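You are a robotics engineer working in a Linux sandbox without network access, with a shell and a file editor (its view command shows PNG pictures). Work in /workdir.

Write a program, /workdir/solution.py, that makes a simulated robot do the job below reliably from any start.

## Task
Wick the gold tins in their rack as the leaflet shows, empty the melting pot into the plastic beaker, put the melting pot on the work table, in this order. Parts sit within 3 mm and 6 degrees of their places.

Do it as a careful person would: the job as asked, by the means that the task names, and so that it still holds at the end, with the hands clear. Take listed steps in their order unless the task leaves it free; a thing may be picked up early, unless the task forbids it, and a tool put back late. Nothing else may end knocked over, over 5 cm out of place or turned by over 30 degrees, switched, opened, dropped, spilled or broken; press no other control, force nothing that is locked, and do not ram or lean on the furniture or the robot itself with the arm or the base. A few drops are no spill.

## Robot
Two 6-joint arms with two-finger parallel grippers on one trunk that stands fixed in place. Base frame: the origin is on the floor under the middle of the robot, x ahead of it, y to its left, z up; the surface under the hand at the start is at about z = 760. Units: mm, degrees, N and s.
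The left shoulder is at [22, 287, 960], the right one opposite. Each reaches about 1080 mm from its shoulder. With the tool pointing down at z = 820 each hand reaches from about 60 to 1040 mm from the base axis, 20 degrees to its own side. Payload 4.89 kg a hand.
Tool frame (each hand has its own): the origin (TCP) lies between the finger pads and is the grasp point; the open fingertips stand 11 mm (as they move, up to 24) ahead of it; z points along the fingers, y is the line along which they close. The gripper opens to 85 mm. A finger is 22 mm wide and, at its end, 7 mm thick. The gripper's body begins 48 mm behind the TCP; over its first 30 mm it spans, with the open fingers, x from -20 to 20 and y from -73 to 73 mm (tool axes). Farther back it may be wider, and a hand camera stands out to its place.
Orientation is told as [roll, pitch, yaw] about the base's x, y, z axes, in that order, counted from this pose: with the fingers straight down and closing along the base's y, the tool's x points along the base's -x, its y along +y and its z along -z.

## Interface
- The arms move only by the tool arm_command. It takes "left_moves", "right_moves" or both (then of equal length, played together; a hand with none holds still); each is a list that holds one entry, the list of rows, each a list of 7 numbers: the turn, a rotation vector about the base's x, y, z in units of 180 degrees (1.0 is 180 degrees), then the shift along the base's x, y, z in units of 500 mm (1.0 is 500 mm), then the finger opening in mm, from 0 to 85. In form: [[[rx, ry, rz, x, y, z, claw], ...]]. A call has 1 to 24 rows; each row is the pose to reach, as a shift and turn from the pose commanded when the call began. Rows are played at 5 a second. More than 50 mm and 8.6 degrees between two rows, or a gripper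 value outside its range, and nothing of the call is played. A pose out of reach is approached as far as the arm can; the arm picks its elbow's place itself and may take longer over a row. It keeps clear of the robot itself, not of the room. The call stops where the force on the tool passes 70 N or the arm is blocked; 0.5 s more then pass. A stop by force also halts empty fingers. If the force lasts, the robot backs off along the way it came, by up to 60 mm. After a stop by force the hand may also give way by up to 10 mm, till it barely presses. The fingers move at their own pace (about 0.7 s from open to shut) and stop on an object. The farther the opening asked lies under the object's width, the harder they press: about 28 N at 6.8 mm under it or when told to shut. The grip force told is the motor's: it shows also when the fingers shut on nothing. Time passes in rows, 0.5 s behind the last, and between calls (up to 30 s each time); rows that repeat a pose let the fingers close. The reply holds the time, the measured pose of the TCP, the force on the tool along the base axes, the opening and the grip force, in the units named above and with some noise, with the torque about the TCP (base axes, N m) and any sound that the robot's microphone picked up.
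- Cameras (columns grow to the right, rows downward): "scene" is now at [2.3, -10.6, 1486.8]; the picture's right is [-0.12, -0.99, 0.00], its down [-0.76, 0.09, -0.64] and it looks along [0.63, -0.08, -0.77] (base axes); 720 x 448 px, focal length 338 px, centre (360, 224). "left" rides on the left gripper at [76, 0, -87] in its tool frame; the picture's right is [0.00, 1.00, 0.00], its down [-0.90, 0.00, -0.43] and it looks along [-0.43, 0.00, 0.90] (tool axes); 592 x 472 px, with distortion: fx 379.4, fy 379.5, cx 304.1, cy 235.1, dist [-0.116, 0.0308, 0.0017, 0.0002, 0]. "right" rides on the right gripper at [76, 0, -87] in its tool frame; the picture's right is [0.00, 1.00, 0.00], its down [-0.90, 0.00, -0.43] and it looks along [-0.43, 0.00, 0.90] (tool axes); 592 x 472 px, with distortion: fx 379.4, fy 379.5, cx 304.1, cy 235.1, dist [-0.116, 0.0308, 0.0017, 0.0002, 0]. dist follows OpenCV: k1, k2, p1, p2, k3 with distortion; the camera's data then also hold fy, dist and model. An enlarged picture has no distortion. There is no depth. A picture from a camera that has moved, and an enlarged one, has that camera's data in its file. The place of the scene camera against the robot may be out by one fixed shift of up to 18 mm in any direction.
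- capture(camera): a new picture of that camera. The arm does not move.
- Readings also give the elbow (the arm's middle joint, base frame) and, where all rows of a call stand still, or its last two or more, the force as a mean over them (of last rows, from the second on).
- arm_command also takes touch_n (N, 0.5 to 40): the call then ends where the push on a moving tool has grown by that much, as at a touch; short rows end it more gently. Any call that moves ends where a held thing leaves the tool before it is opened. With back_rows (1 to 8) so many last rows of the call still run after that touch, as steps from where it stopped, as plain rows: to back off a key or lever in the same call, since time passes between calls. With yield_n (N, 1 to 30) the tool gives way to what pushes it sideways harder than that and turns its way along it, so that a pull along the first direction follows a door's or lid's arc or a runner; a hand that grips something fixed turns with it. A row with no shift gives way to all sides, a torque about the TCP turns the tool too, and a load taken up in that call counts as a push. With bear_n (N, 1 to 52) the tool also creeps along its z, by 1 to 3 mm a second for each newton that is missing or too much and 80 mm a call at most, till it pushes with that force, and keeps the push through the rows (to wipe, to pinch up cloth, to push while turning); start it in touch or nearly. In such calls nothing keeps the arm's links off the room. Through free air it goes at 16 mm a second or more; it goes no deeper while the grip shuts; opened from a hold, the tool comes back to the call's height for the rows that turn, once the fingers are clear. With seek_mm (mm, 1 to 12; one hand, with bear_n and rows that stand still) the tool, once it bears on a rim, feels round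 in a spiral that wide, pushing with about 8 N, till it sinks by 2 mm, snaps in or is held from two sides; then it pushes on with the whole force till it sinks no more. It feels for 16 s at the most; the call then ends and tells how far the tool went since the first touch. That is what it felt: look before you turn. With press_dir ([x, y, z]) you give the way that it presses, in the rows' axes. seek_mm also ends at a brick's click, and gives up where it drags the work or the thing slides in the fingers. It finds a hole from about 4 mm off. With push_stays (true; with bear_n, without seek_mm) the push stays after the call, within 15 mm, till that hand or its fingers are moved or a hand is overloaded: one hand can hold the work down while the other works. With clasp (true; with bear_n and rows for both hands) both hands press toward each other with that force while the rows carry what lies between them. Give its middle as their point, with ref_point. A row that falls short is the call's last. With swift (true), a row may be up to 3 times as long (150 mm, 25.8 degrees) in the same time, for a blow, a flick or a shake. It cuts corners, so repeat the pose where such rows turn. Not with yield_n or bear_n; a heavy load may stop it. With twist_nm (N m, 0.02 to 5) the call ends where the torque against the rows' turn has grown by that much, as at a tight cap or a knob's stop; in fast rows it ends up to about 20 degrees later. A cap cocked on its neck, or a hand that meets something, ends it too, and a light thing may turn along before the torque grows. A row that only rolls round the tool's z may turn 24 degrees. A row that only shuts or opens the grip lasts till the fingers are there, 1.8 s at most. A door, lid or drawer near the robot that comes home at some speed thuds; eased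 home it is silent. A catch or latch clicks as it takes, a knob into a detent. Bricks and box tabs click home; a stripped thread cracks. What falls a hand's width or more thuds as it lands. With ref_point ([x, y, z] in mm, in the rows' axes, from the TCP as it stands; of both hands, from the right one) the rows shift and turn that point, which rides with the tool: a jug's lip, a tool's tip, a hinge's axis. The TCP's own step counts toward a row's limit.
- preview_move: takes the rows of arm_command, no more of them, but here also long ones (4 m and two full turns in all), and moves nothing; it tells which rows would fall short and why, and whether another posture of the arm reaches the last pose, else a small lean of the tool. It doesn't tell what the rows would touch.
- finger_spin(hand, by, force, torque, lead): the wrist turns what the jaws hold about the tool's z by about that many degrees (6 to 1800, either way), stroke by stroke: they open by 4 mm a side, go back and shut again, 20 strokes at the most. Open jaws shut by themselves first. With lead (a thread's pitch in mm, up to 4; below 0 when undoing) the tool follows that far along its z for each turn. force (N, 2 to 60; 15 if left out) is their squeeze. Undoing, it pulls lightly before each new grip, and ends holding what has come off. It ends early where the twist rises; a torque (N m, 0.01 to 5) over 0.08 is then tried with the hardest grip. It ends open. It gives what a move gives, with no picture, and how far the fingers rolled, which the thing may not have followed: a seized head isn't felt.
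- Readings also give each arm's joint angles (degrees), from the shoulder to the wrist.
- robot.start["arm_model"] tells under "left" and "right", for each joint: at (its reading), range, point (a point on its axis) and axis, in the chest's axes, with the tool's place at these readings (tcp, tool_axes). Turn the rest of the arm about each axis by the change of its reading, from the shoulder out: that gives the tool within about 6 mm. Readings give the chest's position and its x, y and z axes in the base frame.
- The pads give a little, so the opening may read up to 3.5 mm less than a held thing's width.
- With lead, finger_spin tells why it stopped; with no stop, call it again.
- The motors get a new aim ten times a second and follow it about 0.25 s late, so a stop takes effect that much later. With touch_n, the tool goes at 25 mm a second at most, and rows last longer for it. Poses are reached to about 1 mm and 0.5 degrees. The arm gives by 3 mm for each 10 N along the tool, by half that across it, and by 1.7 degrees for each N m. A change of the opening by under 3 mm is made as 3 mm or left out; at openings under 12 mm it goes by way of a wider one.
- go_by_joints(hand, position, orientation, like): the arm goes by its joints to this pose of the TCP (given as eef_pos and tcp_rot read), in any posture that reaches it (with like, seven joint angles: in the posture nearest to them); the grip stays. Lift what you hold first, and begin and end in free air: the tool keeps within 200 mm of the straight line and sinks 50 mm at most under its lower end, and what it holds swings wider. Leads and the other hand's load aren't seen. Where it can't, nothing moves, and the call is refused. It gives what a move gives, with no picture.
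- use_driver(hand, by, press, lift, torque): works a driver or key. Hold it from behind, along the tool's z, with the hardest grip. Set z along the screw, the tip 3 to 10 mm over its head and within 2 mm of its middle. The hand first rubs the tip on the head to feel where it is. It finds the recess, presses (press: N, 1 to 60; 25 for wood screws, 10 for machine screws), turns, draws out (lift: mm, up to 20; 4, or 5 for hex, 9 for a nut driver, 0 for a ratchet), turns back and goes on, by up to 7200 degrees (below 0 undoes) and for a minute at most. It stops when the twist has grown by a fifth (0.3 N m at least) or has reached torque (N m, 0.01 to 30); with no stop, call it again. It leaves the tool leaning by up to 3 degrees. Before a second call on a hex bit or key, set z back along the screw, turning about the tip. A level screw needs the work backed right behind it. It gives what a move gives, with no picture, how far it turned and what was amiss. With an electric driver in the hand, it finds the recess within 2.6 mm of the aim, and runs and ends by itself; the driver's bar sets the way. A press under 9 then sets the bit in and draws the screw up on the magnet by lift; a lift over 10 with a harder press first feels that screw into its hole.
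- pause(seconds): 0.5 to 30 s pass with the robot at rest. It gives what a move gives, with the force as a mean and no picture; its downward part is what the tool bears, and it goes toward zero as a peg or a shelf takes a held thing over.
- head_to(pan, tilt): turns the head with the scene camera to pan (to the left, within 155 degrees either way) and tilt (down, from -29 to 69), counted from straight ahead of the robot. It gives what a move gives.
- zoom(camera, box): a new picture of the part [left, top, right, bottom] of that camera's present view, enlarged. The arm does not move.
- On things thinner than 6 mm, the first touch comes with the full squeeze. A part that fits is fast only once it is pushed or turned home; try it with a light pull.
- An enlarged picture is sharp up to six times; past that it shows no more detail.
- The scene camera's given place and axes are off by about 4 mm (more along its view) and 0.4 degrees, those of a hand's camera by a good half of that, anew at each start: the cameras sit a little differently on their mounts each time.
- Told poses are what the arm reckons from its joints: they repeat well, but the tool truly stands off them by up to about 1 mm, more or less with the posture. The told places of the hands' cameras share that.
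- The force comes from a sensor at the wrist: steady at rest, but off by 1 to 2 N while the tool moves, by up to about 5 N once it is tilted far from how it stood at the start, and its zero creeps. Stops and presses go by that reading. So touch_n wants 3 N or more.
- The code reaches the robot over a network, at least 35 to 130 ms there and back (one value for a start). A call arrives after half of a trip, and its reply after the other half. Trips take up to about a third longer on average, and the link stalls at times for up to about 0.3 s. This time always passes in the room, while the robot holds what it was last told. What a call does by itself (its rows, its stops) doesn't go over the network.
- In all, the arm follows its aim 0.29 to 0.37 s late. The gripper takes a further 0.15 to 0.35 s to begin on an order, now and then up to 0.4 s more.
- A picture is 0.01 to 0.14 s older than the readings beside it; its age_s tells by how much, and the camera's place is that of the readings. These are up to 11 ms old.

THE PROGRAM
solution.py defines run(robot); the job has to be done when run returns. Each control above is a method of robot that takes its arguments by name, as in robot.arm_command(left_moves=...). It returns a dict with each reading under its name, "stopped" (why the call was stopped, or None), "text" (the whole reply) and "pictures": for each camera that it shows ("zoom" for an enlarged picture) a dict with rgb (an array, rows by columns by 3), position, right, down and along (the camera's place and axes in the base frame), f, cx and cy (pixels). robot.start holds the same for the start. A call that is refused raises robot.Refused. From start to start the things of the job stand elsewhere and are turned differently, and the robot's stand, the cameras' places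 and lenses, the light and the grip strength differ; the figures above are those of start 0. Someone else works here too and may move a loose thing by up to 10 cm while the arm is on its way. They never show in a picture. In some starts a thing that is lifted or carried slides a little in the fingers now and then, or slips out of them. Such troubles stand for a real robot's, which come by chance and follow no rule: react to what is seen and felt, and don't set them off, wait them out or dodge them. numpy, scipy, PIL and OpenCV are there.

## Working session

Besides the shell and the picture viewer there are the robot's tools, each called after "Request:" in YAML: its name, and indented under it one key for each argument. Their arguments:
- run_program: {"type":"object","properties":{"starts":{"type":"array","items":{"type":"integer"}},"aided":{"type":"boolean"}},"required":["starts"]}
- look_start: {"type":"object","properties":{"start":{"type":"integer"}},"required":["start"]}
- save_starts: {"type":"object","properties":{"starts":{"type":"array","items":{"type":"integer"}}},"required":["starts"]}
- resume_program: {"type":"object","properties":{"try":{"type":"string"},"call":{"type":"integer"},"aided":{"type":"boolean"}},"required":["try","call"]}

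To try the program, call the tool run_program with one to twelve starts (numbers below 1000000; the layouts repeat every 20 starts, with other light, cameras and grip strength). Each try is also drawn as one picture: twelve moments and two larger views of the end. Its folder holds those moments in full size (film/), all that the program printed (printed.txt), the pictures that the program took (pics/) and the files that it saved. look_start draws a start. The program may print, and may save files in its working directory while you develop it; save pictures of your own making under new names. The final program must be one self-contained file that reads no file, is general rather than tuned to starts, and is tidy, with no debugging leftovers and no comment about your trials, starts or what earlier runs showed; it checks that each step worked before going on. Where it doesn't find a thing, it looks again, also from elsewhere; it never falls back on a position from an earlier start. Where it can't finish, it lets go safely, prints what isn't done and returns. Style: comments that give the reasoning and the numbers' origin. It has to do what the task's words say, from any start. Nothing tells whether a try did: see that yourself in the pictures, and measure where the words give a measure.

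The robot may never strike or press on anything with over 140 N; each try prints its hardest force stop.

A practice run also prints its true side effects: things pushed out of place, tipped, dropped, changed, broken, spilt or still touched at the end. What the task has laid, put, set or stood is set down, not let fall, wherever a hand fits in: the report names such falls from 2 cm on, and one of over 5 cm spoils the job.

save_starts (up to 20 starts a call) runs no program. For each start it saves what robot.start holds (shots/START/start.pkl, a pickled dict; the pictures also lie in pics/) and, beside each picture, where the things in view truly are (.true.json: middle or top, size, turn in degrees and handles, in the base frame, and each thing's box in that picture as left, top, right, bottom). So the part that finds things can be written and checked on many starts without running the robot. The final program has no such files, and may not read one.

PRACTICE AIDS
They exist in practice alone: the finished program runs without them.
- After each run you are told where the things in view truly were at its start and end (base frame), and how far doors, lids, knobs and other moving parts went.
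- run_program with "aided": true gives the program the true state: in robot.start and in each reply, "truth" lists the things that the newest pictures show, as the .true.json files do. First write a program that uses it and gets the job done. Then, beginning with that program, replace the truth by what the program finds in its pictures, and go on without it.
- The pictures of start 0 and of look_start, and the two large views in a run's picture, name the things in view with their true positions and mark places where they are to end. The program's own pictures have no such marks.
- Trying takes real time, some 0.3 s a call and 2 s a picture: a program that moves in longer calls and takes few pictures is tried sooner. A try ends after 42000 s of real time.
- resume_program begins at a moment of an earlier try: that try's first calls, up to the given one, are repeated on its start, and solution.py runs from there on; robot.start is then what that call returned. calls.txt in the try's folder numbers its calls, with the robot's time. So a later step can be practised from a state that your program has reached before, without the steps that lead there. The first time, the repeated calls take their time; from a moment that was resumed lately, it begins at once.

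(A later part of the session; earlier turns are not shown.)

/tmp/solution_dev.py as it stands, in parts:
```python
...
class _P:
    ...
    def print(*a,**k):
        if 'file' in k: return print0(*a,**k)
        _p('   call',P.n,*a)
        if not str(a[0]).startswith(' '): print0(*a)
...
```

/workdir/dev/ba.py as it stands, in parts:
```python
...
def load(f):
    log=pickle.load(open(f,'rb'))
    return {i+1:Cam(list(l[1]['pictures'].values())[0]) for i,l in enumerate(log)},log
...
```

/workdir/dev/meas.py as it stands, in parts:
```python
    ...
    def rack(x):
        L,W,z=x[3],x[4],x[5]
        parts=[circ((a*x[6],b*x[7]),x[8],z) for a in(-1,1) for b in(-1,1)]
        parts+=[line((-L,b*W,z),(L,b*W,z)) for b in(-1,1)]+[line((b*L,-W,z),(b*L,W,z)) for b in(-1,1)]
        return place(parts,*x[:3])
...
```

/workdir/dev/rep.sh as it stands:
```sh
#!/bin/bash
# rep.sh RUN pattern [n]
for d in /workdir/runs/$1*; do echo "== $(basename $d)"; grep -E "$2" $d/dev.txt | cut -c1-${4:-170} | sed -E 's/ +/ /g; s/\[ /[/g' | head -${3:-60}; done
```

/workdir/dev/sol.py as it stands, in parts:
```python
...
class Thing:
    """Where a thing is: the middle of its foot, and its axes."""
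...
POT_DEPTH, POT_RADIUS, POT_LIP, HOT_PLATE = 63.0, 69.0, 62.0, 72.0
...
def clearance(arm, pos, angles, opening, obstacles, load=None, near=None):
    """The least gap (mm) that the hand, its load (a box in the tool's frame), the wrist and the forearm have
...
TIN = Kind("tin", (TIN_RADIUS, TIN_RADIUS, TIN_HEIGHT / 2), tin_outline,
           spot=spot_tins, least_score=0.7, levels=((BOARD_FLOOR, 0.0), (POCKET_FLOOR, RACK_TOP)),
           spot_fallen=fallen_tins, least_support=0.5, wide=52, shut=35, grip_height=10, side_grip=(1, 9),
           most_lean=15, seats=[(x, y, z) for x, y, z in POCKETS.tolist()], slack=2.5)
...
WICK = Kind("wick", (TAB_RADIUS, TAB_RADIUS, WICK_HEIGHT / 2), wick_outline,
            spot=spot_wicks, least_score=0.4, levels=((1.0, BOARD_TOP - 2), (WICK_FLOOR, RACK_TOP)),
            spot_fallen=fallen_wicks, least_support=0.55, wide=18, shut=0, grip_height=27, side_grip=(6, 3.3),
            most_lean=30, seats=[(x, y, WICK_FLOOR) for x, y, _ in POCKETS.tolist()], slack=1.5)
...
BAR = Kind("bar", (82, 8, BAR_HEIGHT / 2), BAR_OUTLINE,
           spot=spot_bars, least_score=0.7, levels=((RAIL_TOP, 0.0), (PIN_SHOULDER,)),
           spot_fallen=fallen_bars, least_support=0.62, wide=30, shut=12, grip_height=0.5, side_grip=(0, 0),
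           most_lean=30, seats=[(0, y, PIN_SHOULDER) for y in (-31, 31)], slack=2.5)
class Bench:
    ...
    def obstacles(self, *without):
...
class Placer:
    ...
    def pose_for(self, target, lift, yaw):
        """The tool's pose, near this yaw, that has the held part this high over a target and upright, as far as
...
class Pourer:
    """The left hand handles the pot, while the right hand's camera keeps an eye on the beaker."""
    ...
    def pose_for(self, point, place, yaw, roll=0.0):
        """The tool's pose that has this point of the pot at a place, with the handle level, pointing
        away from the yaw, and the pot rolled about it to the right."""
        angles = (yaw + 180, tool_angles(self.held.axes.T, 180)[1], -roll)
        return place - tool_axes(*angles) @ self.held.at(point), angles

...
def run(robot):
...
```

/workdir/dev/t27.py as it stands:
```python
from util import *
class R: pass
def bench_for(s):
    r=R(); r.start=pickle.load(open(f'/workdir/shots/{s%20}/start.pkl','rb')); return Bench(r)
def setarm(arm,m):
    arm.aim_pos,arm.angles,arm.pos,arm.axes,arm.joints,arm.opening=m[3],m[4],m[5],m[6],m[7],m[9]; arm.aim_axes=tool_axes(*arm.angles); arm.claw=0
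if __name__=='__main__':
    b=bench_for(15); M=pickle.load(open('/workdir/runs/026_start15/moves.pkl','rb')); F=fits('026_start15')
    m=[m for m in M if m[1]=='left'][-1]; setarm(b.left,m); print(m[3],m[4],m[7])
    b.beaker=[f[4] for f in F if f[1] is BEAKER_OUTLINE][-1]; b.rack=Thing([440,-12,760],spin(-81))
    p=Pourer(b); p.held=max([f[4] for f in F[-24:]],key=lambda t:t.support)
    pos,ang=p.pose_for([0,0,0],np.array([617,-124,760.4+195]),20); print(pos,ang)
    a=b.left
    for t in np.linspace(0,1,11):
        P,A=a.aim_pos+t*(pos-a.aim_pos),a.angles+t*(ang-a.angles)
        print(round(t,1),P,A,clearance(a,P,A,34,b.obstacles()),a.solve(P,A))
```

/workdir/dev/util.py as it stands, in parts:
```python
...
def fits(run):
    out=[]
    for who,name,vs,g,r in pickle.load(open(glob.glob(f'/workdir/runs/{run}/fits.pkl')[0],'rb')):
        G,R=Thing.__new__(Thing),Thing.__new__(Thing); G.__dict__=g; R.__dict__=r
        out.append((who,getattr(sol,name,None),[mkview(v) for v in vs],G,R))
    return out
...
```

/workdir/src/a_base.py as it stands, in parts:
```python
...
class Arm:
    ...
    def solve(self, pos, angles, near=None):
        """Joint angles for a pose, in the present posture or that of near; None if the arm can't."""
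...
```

Request:
run_program:
  starts: [105,114,101,117,103,112,106,108]
  aided: true

```text
start 105: the program ran to its end; ended at 646 s after 345 calls; force stops 0; side effects: none; picture: runs/030_start105/film.png
truly, at the start (base frame, mm): wicking rack middle [404.0, 29.0, 790.0], turned 48.0 degrees; gold tealight tin middle [443.0, 273.0, 773.0], turned -88.0 degrees; gold tealight tin middle [445.0, 201.0, 773.0], turned -88.0 degrees; gold tealight tin middle [351.0, 274.0, 773.0], turned -61.0 degrees; gold tealight tin middle [373.0, 199.0, 773.0], turned -88.0 degrees; tabbed wick middle [307.0, -102.0, 780.0], turned -157.0 degrees; tabbed wick middle [488.0, -174.0, 780.0], turned 11.0 degrees; tabbed wick middle [345.0, -207.0, 784.0], turned -90.0 degrees; tabbed wick middle [345.0, -251.0, 784.0], turned -90.0 degrees; wick bar middle [405.0, -185.0, 779.0], turned -90.0 degrees; wick bar middle [455.0, -185.0, 779.0], turned -90.0 degrees; melting pot middle [713.0, 373.0, 864.0], turned -110.0 degrees; plastic beaker middle [528.0, 195.0, 805.0], turned 103.0 degrees; work table top [715.0, -272.0, 760.0], turned -90.0 degrees; empty tealight tin middle [751.0, 545.0, 872.0], turned -80.0 degrees; empty tealight tin middle [725.0, 556.0, 868.0], turned -93.0 degrees
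truly, at the end (base frame, mm): wicking rack middle [404.0, 29.0, 790.0], turned 48.0 degrees; gold tealight tin middle [448.0, 31.0, 781.0], turned -104.0 degrees; gold tealight tin middle [360.0, 26.0, 781.0], turned 2.0 degrees; gold tealight tin middle [402.0, 72.0, 781.0], turned -69.0 degrees; gold tealight tin middle [407.0, -15.0, 781.0], turned -90.0 degrees; tabbed wick middle [449.0, 31.0, 793.0], turned -90.0 degrees; wick bar middle [381.0, 49.0, 800.0], turned 48.0 degrees; wick bar middle [427.0, 7.0, 800.0], turned -131.0 degrees; melting pot middle [547.0, -92.0, 792.0], turned -70.0 degrees; plastic beaker middle [528.0, 195.0, 805.0], turned 103.0 degrees; work table top [715.0, -272.0, 760.0], turned -90.0 degrees; wicking leaflet middle [523.0, -531.0, 893.0], turned -90.0 degrees; power strip switch middle [552.0, 513.0, 790.0], turned to 12.0 degrees (shut -12.0, open 12.0); empty tealight tin middle [725.0, 556.0, 868.0], turned -93.0 degrees; hot plate plug middle [633.0, 512.0, 790.0], turned -91.0 degrees; empty tealight tin middle [699.0, 628.0, 870.0], turned -107.0 degrees
truly, parts that move: power strip switch turns from -12 (shut) to 12 (open) degrees: 12 at the start, 12 to 12 on the way, 12 at the end; heat dial turns from 0 (shut) to 180 (open) degrees: 0 at the start, 0 to 0 on the way, 0 at the end
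The tins are wicked, the wax is in the beaker and the melting pot stands on the table.

start 114: the program ran to its end; ended at 665 s after 351 calls; force stops 0; side effects: none; picture: runs/030_start114/film.png
truly, at the start (base frame, mm): wicking rack middle [401.0, -23.0, 790.0], turned -86.0 degrees; gold tealight tin middle [435.0, 202.0, 773.0], turned -152.0 degrees; gold tealight tin middle [435.0, 138.0, 773.0], turned -86.0 degrees; gold tealight tin middle [358.0, 205.0, 773.0], turned -86.0 degrees; gold tealight tin middle [355.0, 131.0, 773.0], turned 59.0 degrees; tabbed wick middle [488.0, -224.0, 780.0], turned -59.0 degrees; tabbed wick middle [345.0, -257.0, 784.0], turned -90.0 degrees; tabbed wick middle [491.0, -291.0, 780.0], turned -30.0 degrees; wick bar middle [405.0, -235.0, 779.0], turned -90.0 degrees; wick bar middle [455.0, -235.0, 779.0], turned -90.0 degrees; melting pot middle [732.0, 324.0, 864.0], turned -109.0 degrees; plastic beaker middle [594.0, 129.0, 805.0], turned 57.0 degrees; work table top [715.0, -323.0, 760.0], turned -90.0 degrees; tin board middle [397.0, 171.0, 764.0], turned -86.0 degrees; wood slice coaster middle [691.0, 152.0, 765.0], turned -49.0 degrees; heat dial middle [736.0, 249.0, 782.0], turned to 0.0 degrees (shut 0.0, open 180.0)
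truly, at the end (base frame, mm): wicking rack middle [401.0, -22.0, 790.0], turned -86.0 degrees; gold tealight tin middle [368.0, 6.0, 781.0], turned -150.0 degrees; gold tealight tin middle [373.0, -55.0, 781.0], turned 170.0 degrees; gold tealight tin middle [431.0, 11.0, 781.0], turned -87.0 degrees; gold tealight tin middle [434.0, -52.0, 781.0], turned 118.0 degrees; wick bar middle [432.0, -21.0, 800.0], turned -87.0 degrees; wick bar middle [371.0, -25.0, 800.0], turned -86.0 degrees; melting pot middle [553.0, -140.0, 792.0], turned -70.0 degrees; plastic beaker middle [594.0, 129.0, 805.0], turned 57.0 degrees; work table top [715.0, -323.0, 760.0], turned -90.0 degrees; wicking leaflet middle [507.0, -570.0, 893.0], turned -98.0 degrees; power strip switch middle [569.0, 462.0, 790.0], turned to 12.0 degrees (shut -12.0, open 12.0); empty tealight tin middle [699.0, 578.0, 870.0], turned -107.0 degrees; empty tealight tin middle [725.0, 506.0, 868.0], turned -93.0 degrees; empty tealight tin middle [700.0, 546.0, 855.0], turned -90.0 degrees; empty tealight tin middle [751.0, 495.0, 872.0], turned -80.0 degrees
truly, parts that move: heat dial turns from 0 (shut) to 180 (open) degrees: 0 at the start, 0 to 0 on the way, 0 at the end; power strip switch turns from -12 (shut) to 12 (open) degrees: 12 at the start, 12 to 12 on the way, 12 at the end
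The tins are wicked, the wax is in the beaker and the melting pot stands on the table.

start 101: the program ran to its end; ended at 649 s after 333 calls; force stops 0; side effects: none; picture: runs/030_start101/film.png
truly, at the start (base frame, mm): wicking rack middle [647.0, 95.0, 790.0], turned 89.0 degrees; gold tealight tin middle [611.0, 324.0, 773.0], turned -95.0 degrees; gold tealight tin middle [605.0, 253.0, 773.0], turned -95.0 degrees; gold tealight tin middle [538.0, 313.0, 773.0], turned -79.0 degrees; gold tealight tin middle [525.0, 251.0, 773.0], turned -136.0 degrees; tabbed wick middle [461.0, -204.0, 780.0], turned 43.0 degrees; tabbed wick middle [517.0, -111.0, 784.0], turned -88.0 degrees; tabbed wick middle [462.0, -66.0, 780.0], turned -106.0 degrees; tabbed wick middle [461.0, -127.0, 780.0], turned -45.0 degrees; wick bar middle [578.0, -131.0, 779.0], turned -88.0 degrees; wick bar middle [628.0, -129.0, 779.0], turned -88.0 degrees; melting pot middle [882.0, 424.0, 864.0], turned -109.0 degrees; plastic beaker middle [794.0, 250.0, 816.0], turned 132.0 degrees; work table top [865.0, -222.0, 760.0], turned -90.0 degrees; tin board middle [572.0, 291.0, 764.0], turned -95.0 degrees
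truly, at the end (base frame, mm): wicking rack middle [647.0, 95.0, 790.0], turned 89.0 degrees; gold tealight tin middle [678.0, 126.0, 781.0], turned -79.0 degrees; gold tealight tin middle [677.0, 64.0, 781.0], turned -48.0 degrees; gold tealight tin middle [617.0, 127.0, 781.0], turned -92.0 degrees; gold tealight tin middle [615.0, 65.0, 781.0], turned -150.0 degrees; tabbed wick middle [679.0, 125.0, 794.0], turned -88.0 degrees; tabbed wick middle [677.0, 63.0, 793.0], turned -106.0 degrees; wick bar middle [616.0, 96.0, 800.0], turned -91.0 degrees; wick bar middle [678.0, 94.0, 800.0], turned -91.0 degrees; melting pot middle [726.0, -38.0, 792.0], turned -70.0 degrees; plastic beaker middle [794.0, 250.0, 816.0], turned 132.0 degrees; work table top [865.0, -222.0, 760.0], turned -90.0 degrees; wicking leaflet middle [601.0, -476.0, 893.0], turned -85.0 degrees
truly, parts that move: power strip switch turns from -12 (shut) to 12 (open) degrees: 12 at the start, 12 to 12 on the way, 12 at the end; heat dial turns from 0 (shut) to 180 (open) degrees: 0 at the start, 0 to 0 on the way, 0 at the end
The tins are wicked, the wax is in the beaker and the melting pot stands on the table.

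start 117: the program ran to its end; ended at 672 s after 348 calls; force stops 0; side effects: none; picture: runs/030_start117/film.png
truly, at the start (base frame, mm): wicking rack middle [571.0, 81.0, 790.0], turned 170.0 degrees; gold tealight tin middle [527.0, 292.0, 773.0], turned -97.0 degrees; gold tealight tin middle [518.0, 221.0, 773.0], turned -97.0 degrees; gold tealight tin middle [456.0, 302.0, 773.0], turned -97.0 degrees; gold tealight tin middle [446.0, 230.0, 773.0], turned -97.0 degrees; tabbed wick middle [412.0, -113.0, 780.0], turned -21.0 degrees; tabbed wick middle [436.0, -33.0, 780.0], turned 42.0 degrees; tabbed wick middle [412.0, -163.0, 780.0], turned 83.0 degrees; tabbed wick middle [590.0, -198.0, 780.0], turned -142.0 degrees; wick bar middle [505.0, -135.0, 779.0], turned -90.0 degrees; wick bar middle [555.0, -135.0, 779.0], turned -90.0 degrees; melting pot middle [850.0, 427.0, 864.0], turned -101.0 degrees; plastic beaker middle [620.0, 337.0, 805.0], turned -177.0 degrees; work table top [815.0, -222.0, 760.0], turned -90.0 degrees; wick board middle [500.0, -135.0, 767.0], turned -90.0 degrees
truly, at the end (base frame, mm): wicking rack middle [571.0, 81.0, 790.0], turned 170.0 degrees; gold tealight tin middle [535.0, 56.0, 781.0], turned -98.0 degrees; gold tealight tin middle [595.0, 45.0, 781.0], turned -98.0 degrees; gold tealight tin middle [606.0, 106.0, 781.0], turned -98.0 degrees; gold tealight tin middle [545.0, 117.0, 781.0], turned -128.0 degrees; tabbed wick middle [546.0, 117.0, 793.0], turned -21.0 degrees; tabbed wick middle [606.0, 106.0, 793.0], turned 42.0 degrees; tabbed wick middle [595.0, 45.0, 793.0], turned 83.0 degrees; wick bar middle [565.0, 51.0, 800.0], turned -10.0 degrees; wick bar middle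 [576.0, 111.0, 800.0], turned -10.0 degrees; melting pot middle [609.0, -63.0, 792.0], turned -90.0 degrees; plastic beaker middle [620.0, 337.0, 805.0], turned -177.0 degrees; work table top [815.0, -222.0, 760.0], turned -90.0 degrees; wicking leaflet middle [620.0, -461.0, 893.0], turned -90.0 degrees; power strip switch middle [670.0, 541.0, 790.0], turned to 12.0 degrees (shut -12.0, open 12.0)
truly, parts that move: power strip switch turns from -12 (shut) to 12 (open) degrees: 12 at the start, 12 to 12 on the way, 12 at the end; heat dial turns from 0 (shut) to 180 (open) degrees: 0 at the start, 0 to 0 on the way, 0 at the end
The tins are wicked, the wax is in the beaker and the melting pot stands on the table.

start 103: the program ran to its end; ended at 635 s after 337 calls; force stops 0; side effects: none; picture: runs/030_start103/film.png
truly, at the start (base frame, mm): wicking rack middle [443.0, -15.0, 790.0], turned -89.0 degrees; gold tealight tin middle [443.0, 227.0, 773.0], turned -85.0 degrees; gold tealight tin middle [449.0, 155.0, 773.0], turned -85.0 degrees; gold tealight tin middle [372.0, 221.0, 773.0], turned -85.0 degrees; gold tealight tin middle [359.0, 156.0, 773.0], turned 22.0 degrees; tabbed wick middle [310.0, -272.0, 780.0], turned 96.0 degrees; tabbed wick middle [328.0, -317.0, 780.0], turned -135.0 degrees; tabbed wick middle [360.0, -251.0, 784.0], turned -89.0 degrees; tabbed wick middle [361.0, -295.0, 784.0], turned -89.0 degrees; wick bar middle [420.0, -228.0, 779.0], turned -89.0 degrees; wick bar middle [470.0, -228.0, 779.0], turned -89.0 degrees; melting pot middle [750.0, 332.0, 864.0], turned -100.0 degrees; plastic beaker middle [590.0, 139.0, 805.0], turned -131.0 degrees; work table top [715.0, -323.0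, 760.0], turned -90.0 degrees; tin board middle [410.0, 188.0, 764.0], turned -85.0 degrees; wood slice coaster middle [697.0, 164.0, 765.0], turned -54.0 degrees
truly, at the end (base frame, mm): wicking rack middle [443.0, -15.0, 790.0], turned -89.0 degrees; gold tealight tin middle [412.0, 15.0, 781.0], turned -71.0 degrees; gold tealight tin middle [413.0, -46.0, 781.0], turned -25.0 degrees; gold tealight tin middle [474.0, 16.0, 781.0], turned -10.0 degrees; gold tealight tin middle [475.0, -46.0, 781.0], turned 7.0 degrees; tabbed wick middle [474.0, -46.0, 793.0], turned 96.0 degrees; wick bar middle [475.0, -15.0, 800.0], turned -89.0 degrees; wick bar middle [413.0, -16.0, 800.0], turned -89.0 degrees; melting pot middle [520.0, -264.0, 792.0], turned -111.0 degrees; plastic beaker middle [590.0, 139.0, 805.0], turned -131.0 degrees; work table top [715.0, -323.0, 760.0], turned -90.0 degrees; wicking leaflet middle [441.0, -580.0, 893.0], turned -93.0 degrees; power strip switch middle [568.0, 443.0, 790.0], turned to 12.0 degrees (shut -12.0, open 12.0); empty tealight tin middle [699.0, 578.0, 870.0], turned -107.0 degrees; empty tealight tin middle [725.0, 506.0, 868.0], turned -93.0 degrees; empty tealight tin middle [700.0, 546.0, 855.0], turned -90.0 degrees
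truly, parts that move: power strip switch turns from -12 (shut) to 12 (open) degrees: 12 at the start, 12 to 12 on the way, 12 at the end
The tins are wicked, the wax is in the beaker and the melting pot stands on the table.

start 112: the program ran to its end; ended at 668 s after 337 calls; force stops 0; side effects: none; picture: runs/030_start112/film.png
truly, at the start (base frame, mm): wicking rack middle [421.0, -15.0, 790.0], turned -171.0 degrees; gold tealight tin middle [424.0, 224.0, 773.0], turned -78.0 degrees; gold tealight tin middle [440.0, 154.0, 773.0], turned -78.0 degrees; gold tealight tin middle [354.0, 208.0, 773.0], turned -78.0 degrees; gold tealight tin middle [369.0, 138.0, 773.0], turned -78.0 degrees; tabbed wick middle [262.0, -193.0, 780.0], turned 148.0 degrees; tabbed wick middle [295.0, -213.0, 784.0], turned -90.0 degrees; tabbed wick middle [258.0, -295.0, 780.0], turned 92.0 degrees; tabbed wick middle [438.0, -172.0, 780.0], turned -8.0 degrees; wick bar middle [355.0, -235.0, 779.0], turned -90.0 degrees; wick bar middle [405.0, -235.0, 779.0], turned -90.0 degrees; melting pot middle [684.0, 320.0, 864.0], turned -105.0 degrees; plastic beaker middle [585.0, 121.0, 810.0], turned 88.0 degrees; work table top [665.0, -323.0, 760.0], turned -90.0 degrees
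truly, at the end (base frame, mm): wicking rack middle [421.0, -15.0, 790.0], turned -170.0 degrees; gold tealight tin middle [386.0, 10.0, 781.0], turned -75.0 degrees; gold tealight tin middle [396.0, -51.0, 781.0], turned -77.0 degrees; gold tealight tin middle [446.0, 20.0, 781.0], turned -107.0 degrees; gold tealight tin middle [457.0, -41.0, 781.0], turned -75.0 degrees; tabbed wick middle [457.0, -40.0, 793.0], turned 148.0 degrees; tabbed wick middle [395.0, -51.0, 793.0], turned 92.0 degrees; wick bar middle [426.0, -46.0, 800.0], turned 10.0 degrees; wick bar middle [416.0, 15.0, 800.0], turned 10.0 degrees; melting pot middle [453.0, -199.0, 792.0], turned -110.0 degrees; plastic beaker middle [584.0, 123.0, 810.0], turned 87.0 degrees; work table top [665.0, -323.0, 760.0], turned -90.0 degrees; wicking leaflet middle [416.0, -556.0, 893.0], turned -88.0 degrees; empty tealight tin middle [675.0, 506.0, 868.0], turned -93.0 degrees; empty tealight tin middle [701.0, 495.0, 872.0], turned -80.0 degrees; power strip switch middle [511.0, 446.0, 790.0], turned to 12.0 degrees (shut -12.0, open 12.0)
truly, parts that move: power strip switch turns from -12 (shut) to 12 (open) degrees: 12 at the start, 12 to 12 on the way, 12 at the end; heat dial turns from 0 (shut) to 180 (open) degrees: 0 at the start, 0 to 0 on the way, 0 at the end
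The tins are wicked, the wax is in the beaker and the melting pot stands on the table.

start 106: the program ran to its end; ended at 691 s after 357 calls; force stops 0; side effects: none; picture: runs/030_start106/film.png
truly, at the start (base frame, mm): wicking rack middle [440.0, -134.0, 790.0], turned -173.0 degrees; gold tealight tin middle [449.0, 68.0, 773.0], turned 180.0 degrees; gold tealight tin middle [440.0, 1.0, 773.0], turned 19.0 degrees; gold tealight tin middle [370.0, 104.0, 773.0], turned -129.0 degrees; gold tealight tin middle [376.0, 0.0, 773.0], turned -169.0 degrees; tabbed wick middle [354.0, -439.0, 780.0], turned -154.0 degrees; tabbed wick middle [371.0, -260.0, 784.0], turned 43.0 degrees; tabbed wick middle [307.0, -236.0, 780.0], turned 7.0 degrees; tabbed wick middle [371.0, -392.0, 784.0], turned -90.0 degrees; wick bar middle [431.0, -326.0, 779.0], turned -90.0 degrees; wick bar middle [481.0, -327.0, 779.0], turned -90.0 degrees; melting pot middle [732.0, 224.0, 864.0], turned -109.0 degrees; plastic beaker middle [614.0, 31.0, 810.0], turned 43.0 degrees; work table top [715.0, -422.0, 760.0], turned -90.0 degrees; tin board middle [415.0, 54.0, 764.0], turned -80.0 degrees
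truly, at the end (base frame, mm): wicking rack middle [440.0, -134.0, 790.0], turned -173.0 degrees; gold tealight tin middle [405.0, -107.0, 781.0], turned 180.0 degrees; gold tealight tin middle [413.0, -169.0, 781.0], turned 15.0 degrees; gold tealight tin middle [467.0, -100.0, 781.0], turned -128.0 degrees; gold tealight tin middle [475.0, -161.0, 781.0], turned -163.0 degrees; tabbed wick middle [413.0, -169.0, 793.0], turned -153.0 degrees; tabbed wick middle [468.0, -99.0, 793.0], turned 44.0 degrees; tabbed wick middle [475.0, -160.0, 793.0], turned 7.0 degrees; tabbed wick middle [405.0, -107.0, 793.0], turned -90.0 degrees; wick bar middle [437.0, -103.0, 800.0], turned 7.0 degrees; wick bar middle [445.0, -164.0, 800.0], turned 8.0 degrees; melting pot middle [735.0, 225.0, 864.0], turned -109.0 degrees; plastic beaker middle [614.0, 31.0, 810.0], turned 43.0 degrees; work table top [715.0, -422.0, 760.0], turned -90.0 degrees; empty tealight tin middle [699.0, 478.0, 870.0], turned -107.0 degrees; empty tealight tin middle [700.0, 446.0, 855.0], turned -90.0 degrees
truly, parts that move: power strip switch turns from -12 (shut) to 12 (open) degrees: 12 at the start, 12 to 12 on the way, 12 at the end; heat dial turns from 0 (shut) to 180 (open) degrees: 0 at the start, 0 to 0 on the way, 0 at the end
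Stopped, as there is no room to set the pot down. Not done: putting the melting pot on the table.

start 108: the program ran to its end; ended at 711 s after 369 calls; force stops 0; side effects: none; picture: runs/030_start108/film.png
truly, at the start (base frame, mm): wicking rack middle [469.0, -72.0, 790.0], turned -73.0 degrees; gold tealight tin middle [454.0, 167.0, 773.0], turned -86.0 degrees; gold tealight tin middle [459.0, 96.0, 773.0], turned -86.0 degrees; gold tealight tin middle [382.0, 162.0, 773.0], turned -86.0 degrees; gold tealight tin middle [387.0, 90.0, 773.0], turned -86.0 degrees; tabbed wick middle [493.0, -258.0, 780.0], turned -48.0 degrees; tabbed wick middle [345.0, -263.0, 784.0], turned -90.0 degrees; tabbed wick middle [366.0, -383.0, 780.0], turned -165.0 degrees; wick bar middle [405.0, -285.0, 779.0], turned -90.0 degrees; wick bar middle [455.0, -285.0, 779.0], turned -90.0 degrees; melting pot middle [731.0, 275.0, 864.0], turned -104.0 degrees; plastic beaker middle [688.0, 100.0, 816.0], turned -118.0 degrees; work table top [715.0, -373.0, 760.0], turned -90.0 degrees; wick board middle [400.0, -285.0, 767.0], turned -90.0 degrees
truly, at the end (base frame, mm): wicking rack middle [468.0, -73.0, 790.0], turned -73.0 degrees; gold tealight tin middle [429.0, -52.0, 781.0], turned -90.0 degrees; gold tealight tin middle [448.0, -112.0, 781.0], turned -133.0 degrees; gold tealight tin middle [489.0, -34.0, 781.0], turned -73.0 degrees; gold tealight tin middle [507.0, -93.0, 781.0], turned -85.0 degrees; tabbed wick middle [488.0, -34.0, 793.0], turned -48.0 degrees; tabbed wick middle [507.0, -93.0, 793.0], turned -90.0 degrees; tabbed wick middle [448.0, -111.0, 793.0], turned -164.0 degrees; tabbed wick middle [429.0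, -52.0, 793.0], turned 20.0 degrees; wick bar middle [439.0, -82.0, 800.0], turned -73.0 degrees; wick bar middle [498.0, -63.0, 800.0], turned -73.0 degrees; melting pot middle [530.0, 56.0, 792.0], turned -120.0 degrees; plastic beaker middle [688.0, 100.0, 816.0], turned -118.0 degrees; work table top [715.0, -373.0, 760.0], turned -90.0 degrees; wicking leaflet middle [508.0, -624.0, 893.0], turned -89.0 degrees; empty tealight tin middle [699.0, 528.0, 870.0], turned -107.0 degrees
truly, parts that move: power strip switch turns from -12 (shut) to 12 (open) degrees: 12 at the start, 12 to 12 on the way, 12 at the end; heat dial turns from 0 (shut) to 180 (open) degrees: 0 at the start, 0 to 0 on the way, 0 at the end
The tins are wicked, the wax is in the beaker and the melting pot stands on the table.
```

```bash
cd /workdir; dev/rep.sh 030 "call [0-9]+ (beaker|stays|wax|pour plan|spots|set plan|lower|lost)" 16 170; ls runs/030_start106/film
```

```text
== 030_start101
== 030_start103
== 030_start105
== 030_start106
== 030_start108
== 030_start112
== 030_start114
== 030_start117
00_0s.png
01_31s.png
02_72s.png
03_105s.png
04_136s.png
05_181s.png
06_225s.png
07_282s.png
08_355s.png
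09_466s.png
10_580s.png
11_691s.png
```

View /workdir/runs/030_start106/film.png

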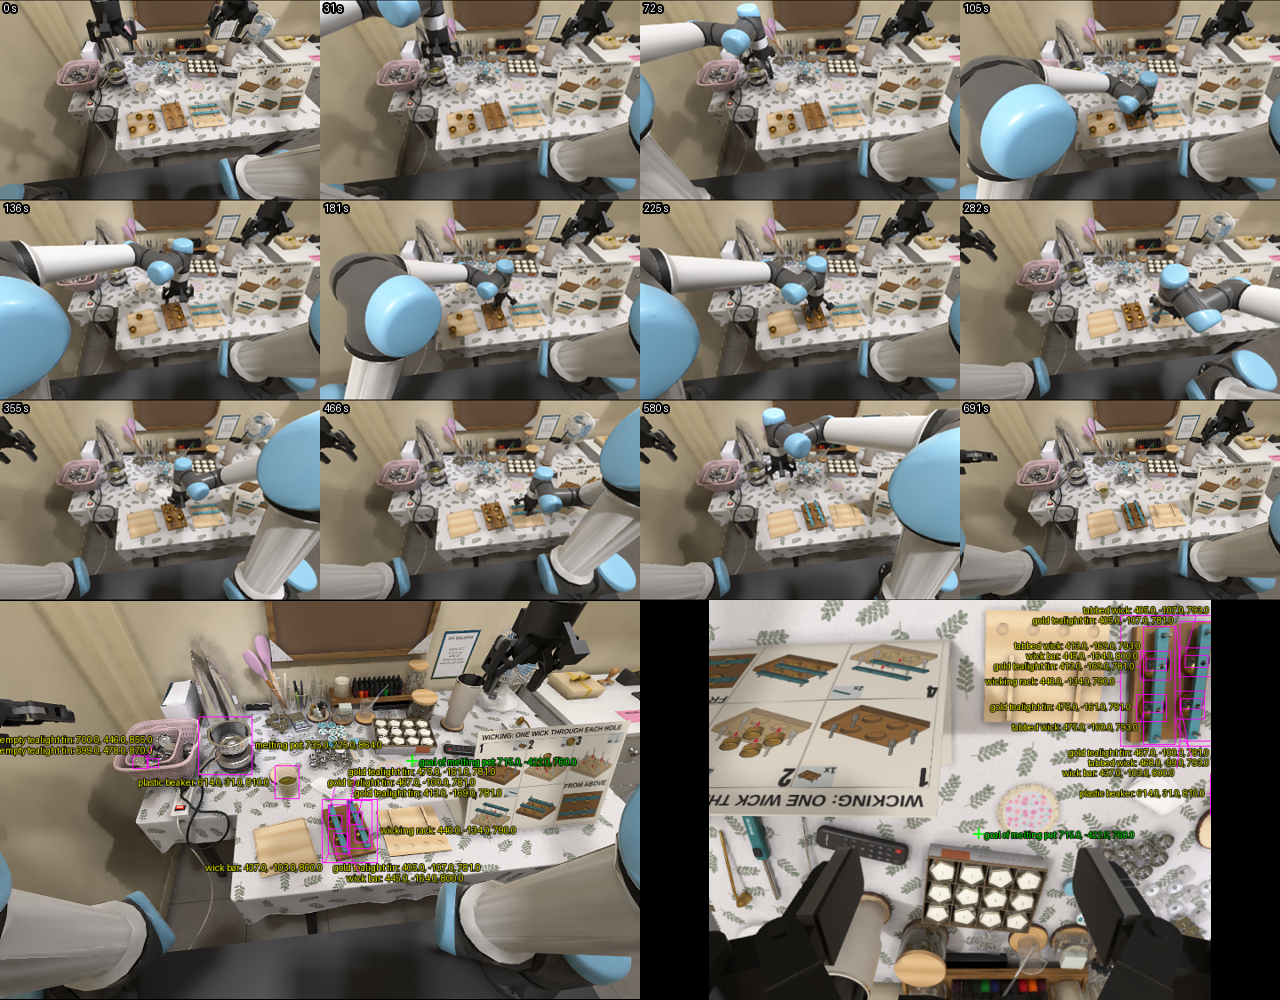

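```bash
cd /workdir && cat dev/rep.sh; dev/rep.sh 030 " (beaker|stays|wax|pour plan|spots|set plan|lower|lost) " 16 190
```

```text
#!/bin/bash
# rep.sh RUN pattern [n]
for d in /workdir/runs/$1*; do echo "== $(basename $d)"; grep -E "$2" $d/dev.txt | cut -c1-${4:-170} | sed -E 's/ +/ /g; s/\[ /[/g' | head -${3:-60}; done
== 030_start101
 call 23 beaker left [792. 249. 864.] [792.7 250.2 862.7] 1 0.73
 call 279 spots [(array([769., -24.]), 63), (array([718., -58.]), 61), (array([757., -34.]), 60), (array([784., -19.]), 57)]
 call 284 beaker right [793. 250. 863.] [792.7 249.1 862. ] 1 0.7
 call 294 wax before [0.04971501 0.11342978]
 call 297 pour plan -20 -19.02096370494314
 call 300 stays 0.7193119334577706 [-0.17187981 0.05842717 0. ]
 call 303 stays 0.7154621691067774 [-0.18481799 0.00276265 0. ]
 call 314 wax after [0.09717703 0.25013942]
 call 318 set plan 81.4660717889002 [768.57980332 -23.83981922 823.06225863] 19.999999999999996
 call 325 lower 5 None -0.10000000000000009 [665.3 -60.7 824. ]
 call 327 lower 0 None 0.19999999999999996 [665.2 -60.5 819.2]
 call 329 lower -3 stopped in row 4 (left hand): the force on the tool changed by as much as was asked; the commanded pose now lies on the row's line, as far along as the tool got 1.5 [6
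 call 332 The tins are wicked, the wax is in the beaker and the melting pot stands on the table.
== 030_start103
 call 23 beaker left [591. 139. 852.] [589.7 139.8 852. ] 1 0.73
 call 281 spots [(array([656., -115.]), 55), (array([563., -282.]), 55)]
 call 286 beaker right [590. 140. 852.] [589.9 138.8 850.9] 1 0.67
 call 296 wax before [0.00772325 0.04565409]
 call 299 pour plan -10 -9.928802880520305
 call 302 stays 0.7497592283932408 [0.13757428 -0.41264295 0. ]
 call 305 stays 0.7858825677801605 [0.05278349 -0.25025559 0. ]
 call 316 wax after [0.03725035 0.18664673]
 call 322 set plan 73.544189453125 [562.83911263 -281.5917139 823.43414362] -19.999999999999996
 call 329 lower 5 None 0.0 [461. -242.1 825.9]
 call 331 lower 0 None 0.5 [461.1 -241.9 821.4]
 call 333 lower -3 stopped in row 3 (left hand): the force on the tool changed by as much as was asked; the commanded pose now lies on the row's line, as far along as the tool got 1.2999
 call 336 The tins are wicked, the wax is in the beaker and the melting pot stands on the table.
== 030_start105
 call 23 beaker left [527. 195. 852.] [526.5 194.9 851.1] 1 0.66
 call 283 spots [(array([561., -81.]), 82), (array([576., -78.]), 76), (array([550., -69.]), 74), (array([559., -96.]), 73)]
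 call 288 beaker right [527. 195. 851.] [527.5 193.4 850.6] 1 0.69
 call 298 wax before [0.01307475 0.04927075]
 call 309 pour plan -60 -19.57429732166288
 call 312 stays 0.7238321576007357 [-0.05239599 -0.36987538 0. ]
 call 315 stays 0.7100219005469931 [-0.07235164 -0.37850192 0. ]
 call 326 wax after [0.05248261 0.20637633]
 call 332 set plan 89.181396484375 [590.79705197 -75.27093635 822.76293584] 19.999999999999996
 call 339 lower 5 None 0.7999999999999998 [487.3 -112. 824. ]
 call 341 lower 0 None 2.0999999999999996 [487.2 -112.7 819.6]
 call 344 The tins are wicked, the wax is in the beaker and the melting pot stands on the table.
== 030_start106
 call 23 beaker left [605. 29. 855.] [605. 29.8 855.1] 12 0.77
 call 53 lost the left hand lost its load [474.6 -160.8 831.3]
 call 310 spots [(array([602., -224.]), 68), (array([617., -222.]), 64), (array([587., -230.]), 63), (array([632., -219.]), 58)]
 call 315 beaker right [605. 30. 855.] [605.5 29. 855.4] 12 0.69
 call 325 wax before [0.00923754 0.05069774]
 call 328 pour plan -20 -18.494190997051973
 call 331 stays 0.7286897718029741 [-0.04883328 -0.33419693 0. ]
 call 334 stays 0.7492491405839103 [0.05844597 -0.44845139 0. ]
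 call 345 wax after [0.05316415 0.21007666]
 call 352 lower 5 None 0.30000000000000004 [675.6 245.8 896.4]
 call 354 lower 0 stopped in row 8 (left hand): the force on the tool changed by as much as was asked; the commanded pose now lies on the row's line, as far along as the tool got 1.6 [67
== 030_start108
 call 23 beaker left [685. 102. 862.] [685.1 101.9 861.1] 1 0.77
 call 70 lost the left hand lost its load [428.4 -49.2 867.2]
 call 142 lost the right hand lost its load [492.4 -257.5 874.5]
 call 316 spots [(array([570., 33.]), 61), (array([542., -264.]), 56), (array([566., 48.]), 55)]
 call 321 beaker right [685. 102. 861.] [686. 100.4 862.9] 1 0.72
 call 331 wax before [0.05296502 0.114298 ]
 call 334 pour plan -10 -14.389438340354747
 call 337 stays 0.7680835796446764 [0.05651976 -0.84380901 0. ]
 call 340 stays 0.7875166360898654 [0.04526662 -0.83107027 0. ]
 call 351 wax after [0.07686199 0.25073504]
 call 355 set plan 79.4000015258789 [570.4581778 33.42777147 822.23204944] -29.999999999999996
 call 361 lower 5 None 0.3999999999999999 [472.8 89.1 823.5]
 call 363 lower 0 None 0.4999999999999999 [473.1 89.1 818.5]
 call 365 lower -3 stopped in row 4 (left hand): the force on the tool changed by as much as was asked; the commanded pose now lies on the row's line, as far along as the tool got 1.7 [4
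 call 368 The tins are wicked, the wax is in the beaker and the melting pot stands on the table.
== 030_start112
 call 23 beaker left [578. 115. 855.] [576.4 116.6 855.6] 12 0.78
 call 281 spots [(array([498., -215.]), 59), (array([489., -144.]), 59), (array([500., -230.]), 58), (array([497., -200.]), 57)]
 call 286 beaker right [576. 117. 856.] [576.7 116.5 856.2] 12 0.56
 call 296 wax before [0.00607943 0.05154888]
 call 299 pour plan -10 -14.363143717350848
 call 302 stays 0.6828747555237598 [-0.25110586 -0.63778868 0. ]
 call 305 stays 0.7081252981478222 [-0.16186597 -0.60712359 0. ]
 call 316 wax after [0.0417527 0.22509459]
 call 322 set plan 78.38604736328125 [498.01106903 -214.62134946 823.11991979] -19.999999999999996
 call 329 lower 5 None -0.8 [394.4 -177. 825.8]
 call 331 lower 0 None 0.7 [394. -177.4 821.2]
 call 333 lower -3 stopped in row 4 (left hand): the force on the tool changed by as much as was asked; the commanded pose now lies on the row's line, as far along as the tool got 1.0 [
 call 336 The tins are wicked, the wax is in the beaker and the melting pot stands on the table.
== 030_start114
 call 23 beaker left [594. 128. 852.] [592.9 129.2 851.7] 1 0.61
 call 291 spots [(array([567., -130.]), 79), (array([582., -127.]), 73), (array([564., -145.]), 71), (array([556., -118.]), 69)]
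 call 296 beaker right [593. 129. 852.] [593.4 128. 851.6] 1 0.7
 call 306 wax before [0.00750598 0.04984291]
 call 309 pour plan -20 -18.946839370524412
 call 312 stays 0.7819005751856941 [-0.12600217 -0.08203239 0. ]
 call 315 stays 0.7871830180694988 [-0.15446419 -0.08642043 0. ]
 call 326 wax after [0.04626537 0.18956733]
 call 336 set plan 73.5718869750615 [596.96754797 -125.70663803 823.21908515] 19.999999999999996
 call 343 lower 5 None 0.0 [493. -162. 825.]
 call 345 lower 0 None 0.09999999999999998 [492.6 -162.3 820.1]
 call 347 lower -3 stopped in row 4 (left hand): the force on the tool changed by as much as was asked; the commanded pose now lies on the row's line, as far along as the tool got 1.0 [
 call 350 The tins are wicked, the wax is in the beaker and the melting pot stands on the table.
== 030_start117
 call 23 beaker left [621. 338. 852.] [619.6 337.5 851.7] 1 0.66
 call 293 spots [(array([657., -63.]), 66), (array([713., -27.]), 63), (array([710., 204.]), 63), (array([656., -78.]), 62)]
 call 298 beaker right [620. 338. 852.] [619.1 335.4 851.4] 1 0.72
 call 308 wax before [0.01196885 0.05136178]
 call 311 pour plan -10 -11.018589732476714
 call 315 stays 0.7225534970004763 [-0.26363794 -0.08082527 0. ]
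 call 318 stays 0.7549138625292349 [-0.29572707 -0.13423005 0. ]
 call 329 wax after [0.08744196 0.24647996]
 call 333 set plan 85.97674560546875 [657.26635646 -62.75623222 823.19943364] 0.0
 call 340 lower 5 None 0.49999999999999956 [546.4 -62.4 825.6]
 call 342 lower 0 None 0.6999999999999997 [546.5 -62.7 821. ]
 call 344 lower -3 stopped in row 4 (left hand): the force on the tool changed by as much as was asked; the commanded pose now lies on the row's line, as far along as the tool got 1.0999
 call 347 The tins are wicked, the wax is in the beaker and the melting pot stands on the table.
```

```bash
cd /workdir/dev && cat > t42.py <<'EOF'
from t27 import *
import sys,re
def setup(run):
    s=int(run.split('start')[1]); b=bench_for(s); M=pickle.load(open(f'/workdir/runs/{run}/moves.pkl','rb')); F=fits(run)
    m=[m for m in M if m[1]=='left' and m[0]=='empty'][-1]; setarm(b.left,m); b.left.flipped=True
    raw=pickle.load(open(f'/workdir/runs/{run}/fits.pkl','rb'))
    b.beaker=[f[4] for f,r in zip(F,raw) if r[1]=='beaker_outline'][-1]
    b.rack=max([f[4] for f,r in zip(F,raw) if r[1]=='?' ][-5:],key=lambda t:t.support)
    for k in (TIN,WICK,BAR): b.placed[k]={q:Thing(q) for q in k.seats}
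    p=Pourer(b); p.held=[f[4] for f,r in zip(F,raw) if r[1]=='POT_RIM' and f[4].support>.6][-1]
    return b,p
if __name__=='__main__':
    b,p=setup('030_start106'); print(b.rack.pos,b.rack.yaw,b.beaker.pos)
    for spot in [(602,-224),(617,-222),(587,-230),(632,-219)]:
        out=[]
        for yaw in range(-90,61,10):
            pos,ang=p.pose_for([0,0,-POT_DEPTH],np.r_[spot,760.],yaw); j=b.left.solve(pos,ang)
            g=[clearance(b.left,*p.pose_for([0,0,-POT_DEPTH],np.r_[spot,760.+l],yaw),55,b.obstacles()) for l in (132,8,0,-12)]
            out.append((yaw,np.round(g).tolist(),None if j is None else j.round().astype(int).tolist()))
        print(spot)
        if spot==(602,-224): print(*out,sep='\n')
        else: print([(o[0],min(o[1])) for o in out])
EOF
python3 t42.py; grep -n "" ../runs/030_start106/calls.txt | sed -n 343,352p
```

```text
343:343 656.4 s arm_command
344:344 656.4 s capture
345:345 656.5 s zoom
346:346 660.8 s arm_command
347:347 664.4 s arm_command
348:348 669.2 s arm_command
349:349 672.1 s arm_command
350:350 673.5 s pause
351:351 676.2 s arm_command
352:352 677.6 s pauseTraceback (most recent call last):
  File "/workdir/dev/t42.py", line 13, in <module>
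    b,p=setup('030_start106'); print(b.rack.pos,b.rack.yaw,b.beaker.pos)
        ~~~~~^^^^^^^^^^^^^^^^
  File "/workdir/dev/t42.py", line 5, in setup
    m=[m for m in M if m[1]=='left' and m[0]=='empty'][-1]; setarm(b.left,m); b.left.flipped=True
      ~~~~~~~~~~~~~~~~~~~~~~~~~~~~~~~~~~~~~~~~~~~~~~~~^^^^
IndexError: list index out of range
```

```bash
cd /workdir/dev && sed -i "s/m\[0\]=='empty'\]/m[0]=='level']/; s/m\[0\]=='level'\]\[-1\]/m[0]=='level'][0]/" t42.py && python3 t42.py
```

```text
[411.59 -15.76 758.46] 7.181129064824361 [605.59  28.53 855.43]
(602, -224)
(-90, [66.0, -10.0, -14.0, -25.0], [18, 58, 0, 64, -22, -29, -51])
(-80, [68.0, -10.0, -10.0, -19.0], [20, 50, 0, 79, -2, -37, -34])
(-70, [76.0, -10.0, -8.0, -5.0], [23, 44, 0, 90, 12, -48, -22])
(-60, [89.0, -3.0, -3.0, -3.0], [28, 40, 0, 96, 20, -61, -13])
(-50, [100.0, -3.0, -3.0, -4.0], [35, 39, 0, 98, 23, -76, -6])
(-40, [100.0, 9.0, 1.0, -4.0], [41, 39, 0, 97, 23, -91, 0])
(-30, [100.0, 24.0, 17.0, 6.0], [48, 42, 0, 92, 20, -106, 7])
(-20, [100.0, 40.0, 34.0, 22.0], [53, 46, 0, 84, 13, -120, 14])
(-10, [100.0, 42.0, 34.0, 22.0], [57, 53, 0, 71, 2, -133, 23])
(0, [100.0, 42.0, 34.0, 22.0], [60, 62, 0, 54, -15, -143, 35])
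(10, [-inf, -inf, -inf, -inf], None)
(20, [-inf, -inf, -inf, -inf], None)
(30, [-inf, -inf, -inf, -inf], None)
(40, [-inf, -inf, -inf, -inf], None)
(50, [-inf, -inf, -inf, -inf], None)
(60, [-inf, -inf, -inf, -inf], None)
(617, -222)
[(-90, -30.0), (-80, -22.0), (-70, -10.0), (-60, -4.0), (-50, -4.0), (-40, -4.0), (-30, 10.0), (-20, 22.0), (-10, 22.0), (0, 22.0), (10, -inf), (20, -inf), (30, -inf), (40, -inf), (50, -inf), (60, -inf)]
(587, -230)
[(-90, -20.0), (-80, -11.0), (-70, -3.0), (-60, -4.0), (-50, -4.0), (-40, 0.0), (-30, 9.0), (-20, 22.0), (-10, 22.0), (0, 22.0), (10, -inf), (20, -inf), (30, -inf), (40, -inf), (50, -inf), (60, -inf)]
(632, -219)
[(-90, -36.0), (-80, -23.0), (-70, -10.0), (-60, -10.0), (-50, -3.0), (-40, -2.0), (-30, 10.0), (-20, 22.0), (-10, 22.0), (0, 22.0), (10, -inf), (20, -inf), (30, -inf), (40, -inf), (50, -inf), (60, -inf)]
```

```bash
cd /workdir && grep -E " (rack|stands|note|doubt|put|lost) " runs/030_start106/dev.txt | tail -32 | cut -c1-200 | sed -E 's/ +/ /g'; grep -nE "measure_rack|best_near" runs/030_start106/dev.txt | tail -3
```

```text
 call 224 put wick tool [-0.18 -0.27] high -0.1 [-0.5 0.7 0.1] 2.3 23.4 [ 0. -0.4 0. ] True
 call 228 rack [ 439.3 -134.32 759.36] 7.3 0.96
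 call 231 rack [ 438.98 -133.83 759.88] 7.2 0.92
 call 232 stands False -53 (0.94, np.float64(0.68))
 call 234 rack [ 439.61 -134.43 759.55] 7.3 0.85
 call 235 stands False -53 (0.99, np.float64(0.18))
 call 237 rack [ 439.73 -134.36 759.31] 7.3 0.93
 call 238 stands False -53 (0.94, np.float64(0.74))
 call 240 rack [ 440.02 -134.92 759.36] 7.2 0.91
 call 241 stands False -53 (0.97, np.float64(0.61))
 call 249 rack [ 439.9 -134.79 759.32] 7.3 0.99
 call 256 put bar tool [-0.39 0.32] high 1.0 [ 0.4 -0.3 -0.2] 16.0 17.9 [ 7.1 -0. 0. ] True
 call 260 rack [ 439.68 -134.68 759.13] 7.2 0.8
 call 263 rack [ 439.3 -134.02 759.24] 7.1 0.85
 call 264 stands False -53 (0.99, np.float64(0.79))
 call 266 rack [ 439.33 -134.17 759.56] 7.1 0.85
 call 267 stands False -53 (0.99, np.float64(0.26))
 call 269 rack [ 439.71 -134.06 758.77] 6.6 0.69
 call 270 stands True -53 (0.72, np.float64(0.84))
 call 272 rack [ 440.34 -134.08 758.86] 6.6 0.68
 call 273 stands True -53 (0.74, np.float64(1.3))
 call 281 rack [ 439.61 -135.03 758.66] 7.6 0.73
 call 288 put bar tool [-0.27 0.28] high 2.2 [ 0.1 -0.5 0.2] 16.0 18.6 [7.3 0.3 0. ] True
 call 292 rack [ 439.52 -134.81 759.19] 7.5 0.78
 call 295 rack [ 439.2 -133.95 759.3 ] 7.2 0.84
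 call 296 stands True -52 (0.78, np.float64(0.87))
 call 298 rack [ 439.57 -134.28 759.49] 7.2 0.85
 call 299 stands True -53 (0.79, np.float64(0.17))
 call 301 rack [ 439.59 -133.6 759.16] 6.9 0.73
 call 302 stands True -53 (0.72, np.float64(1.89))
 call 304 rack [ 439.62 -133.53 759.66] 6.8 0.73
 call 305 stands True -53 (0.78, np.float64(1.19))
```

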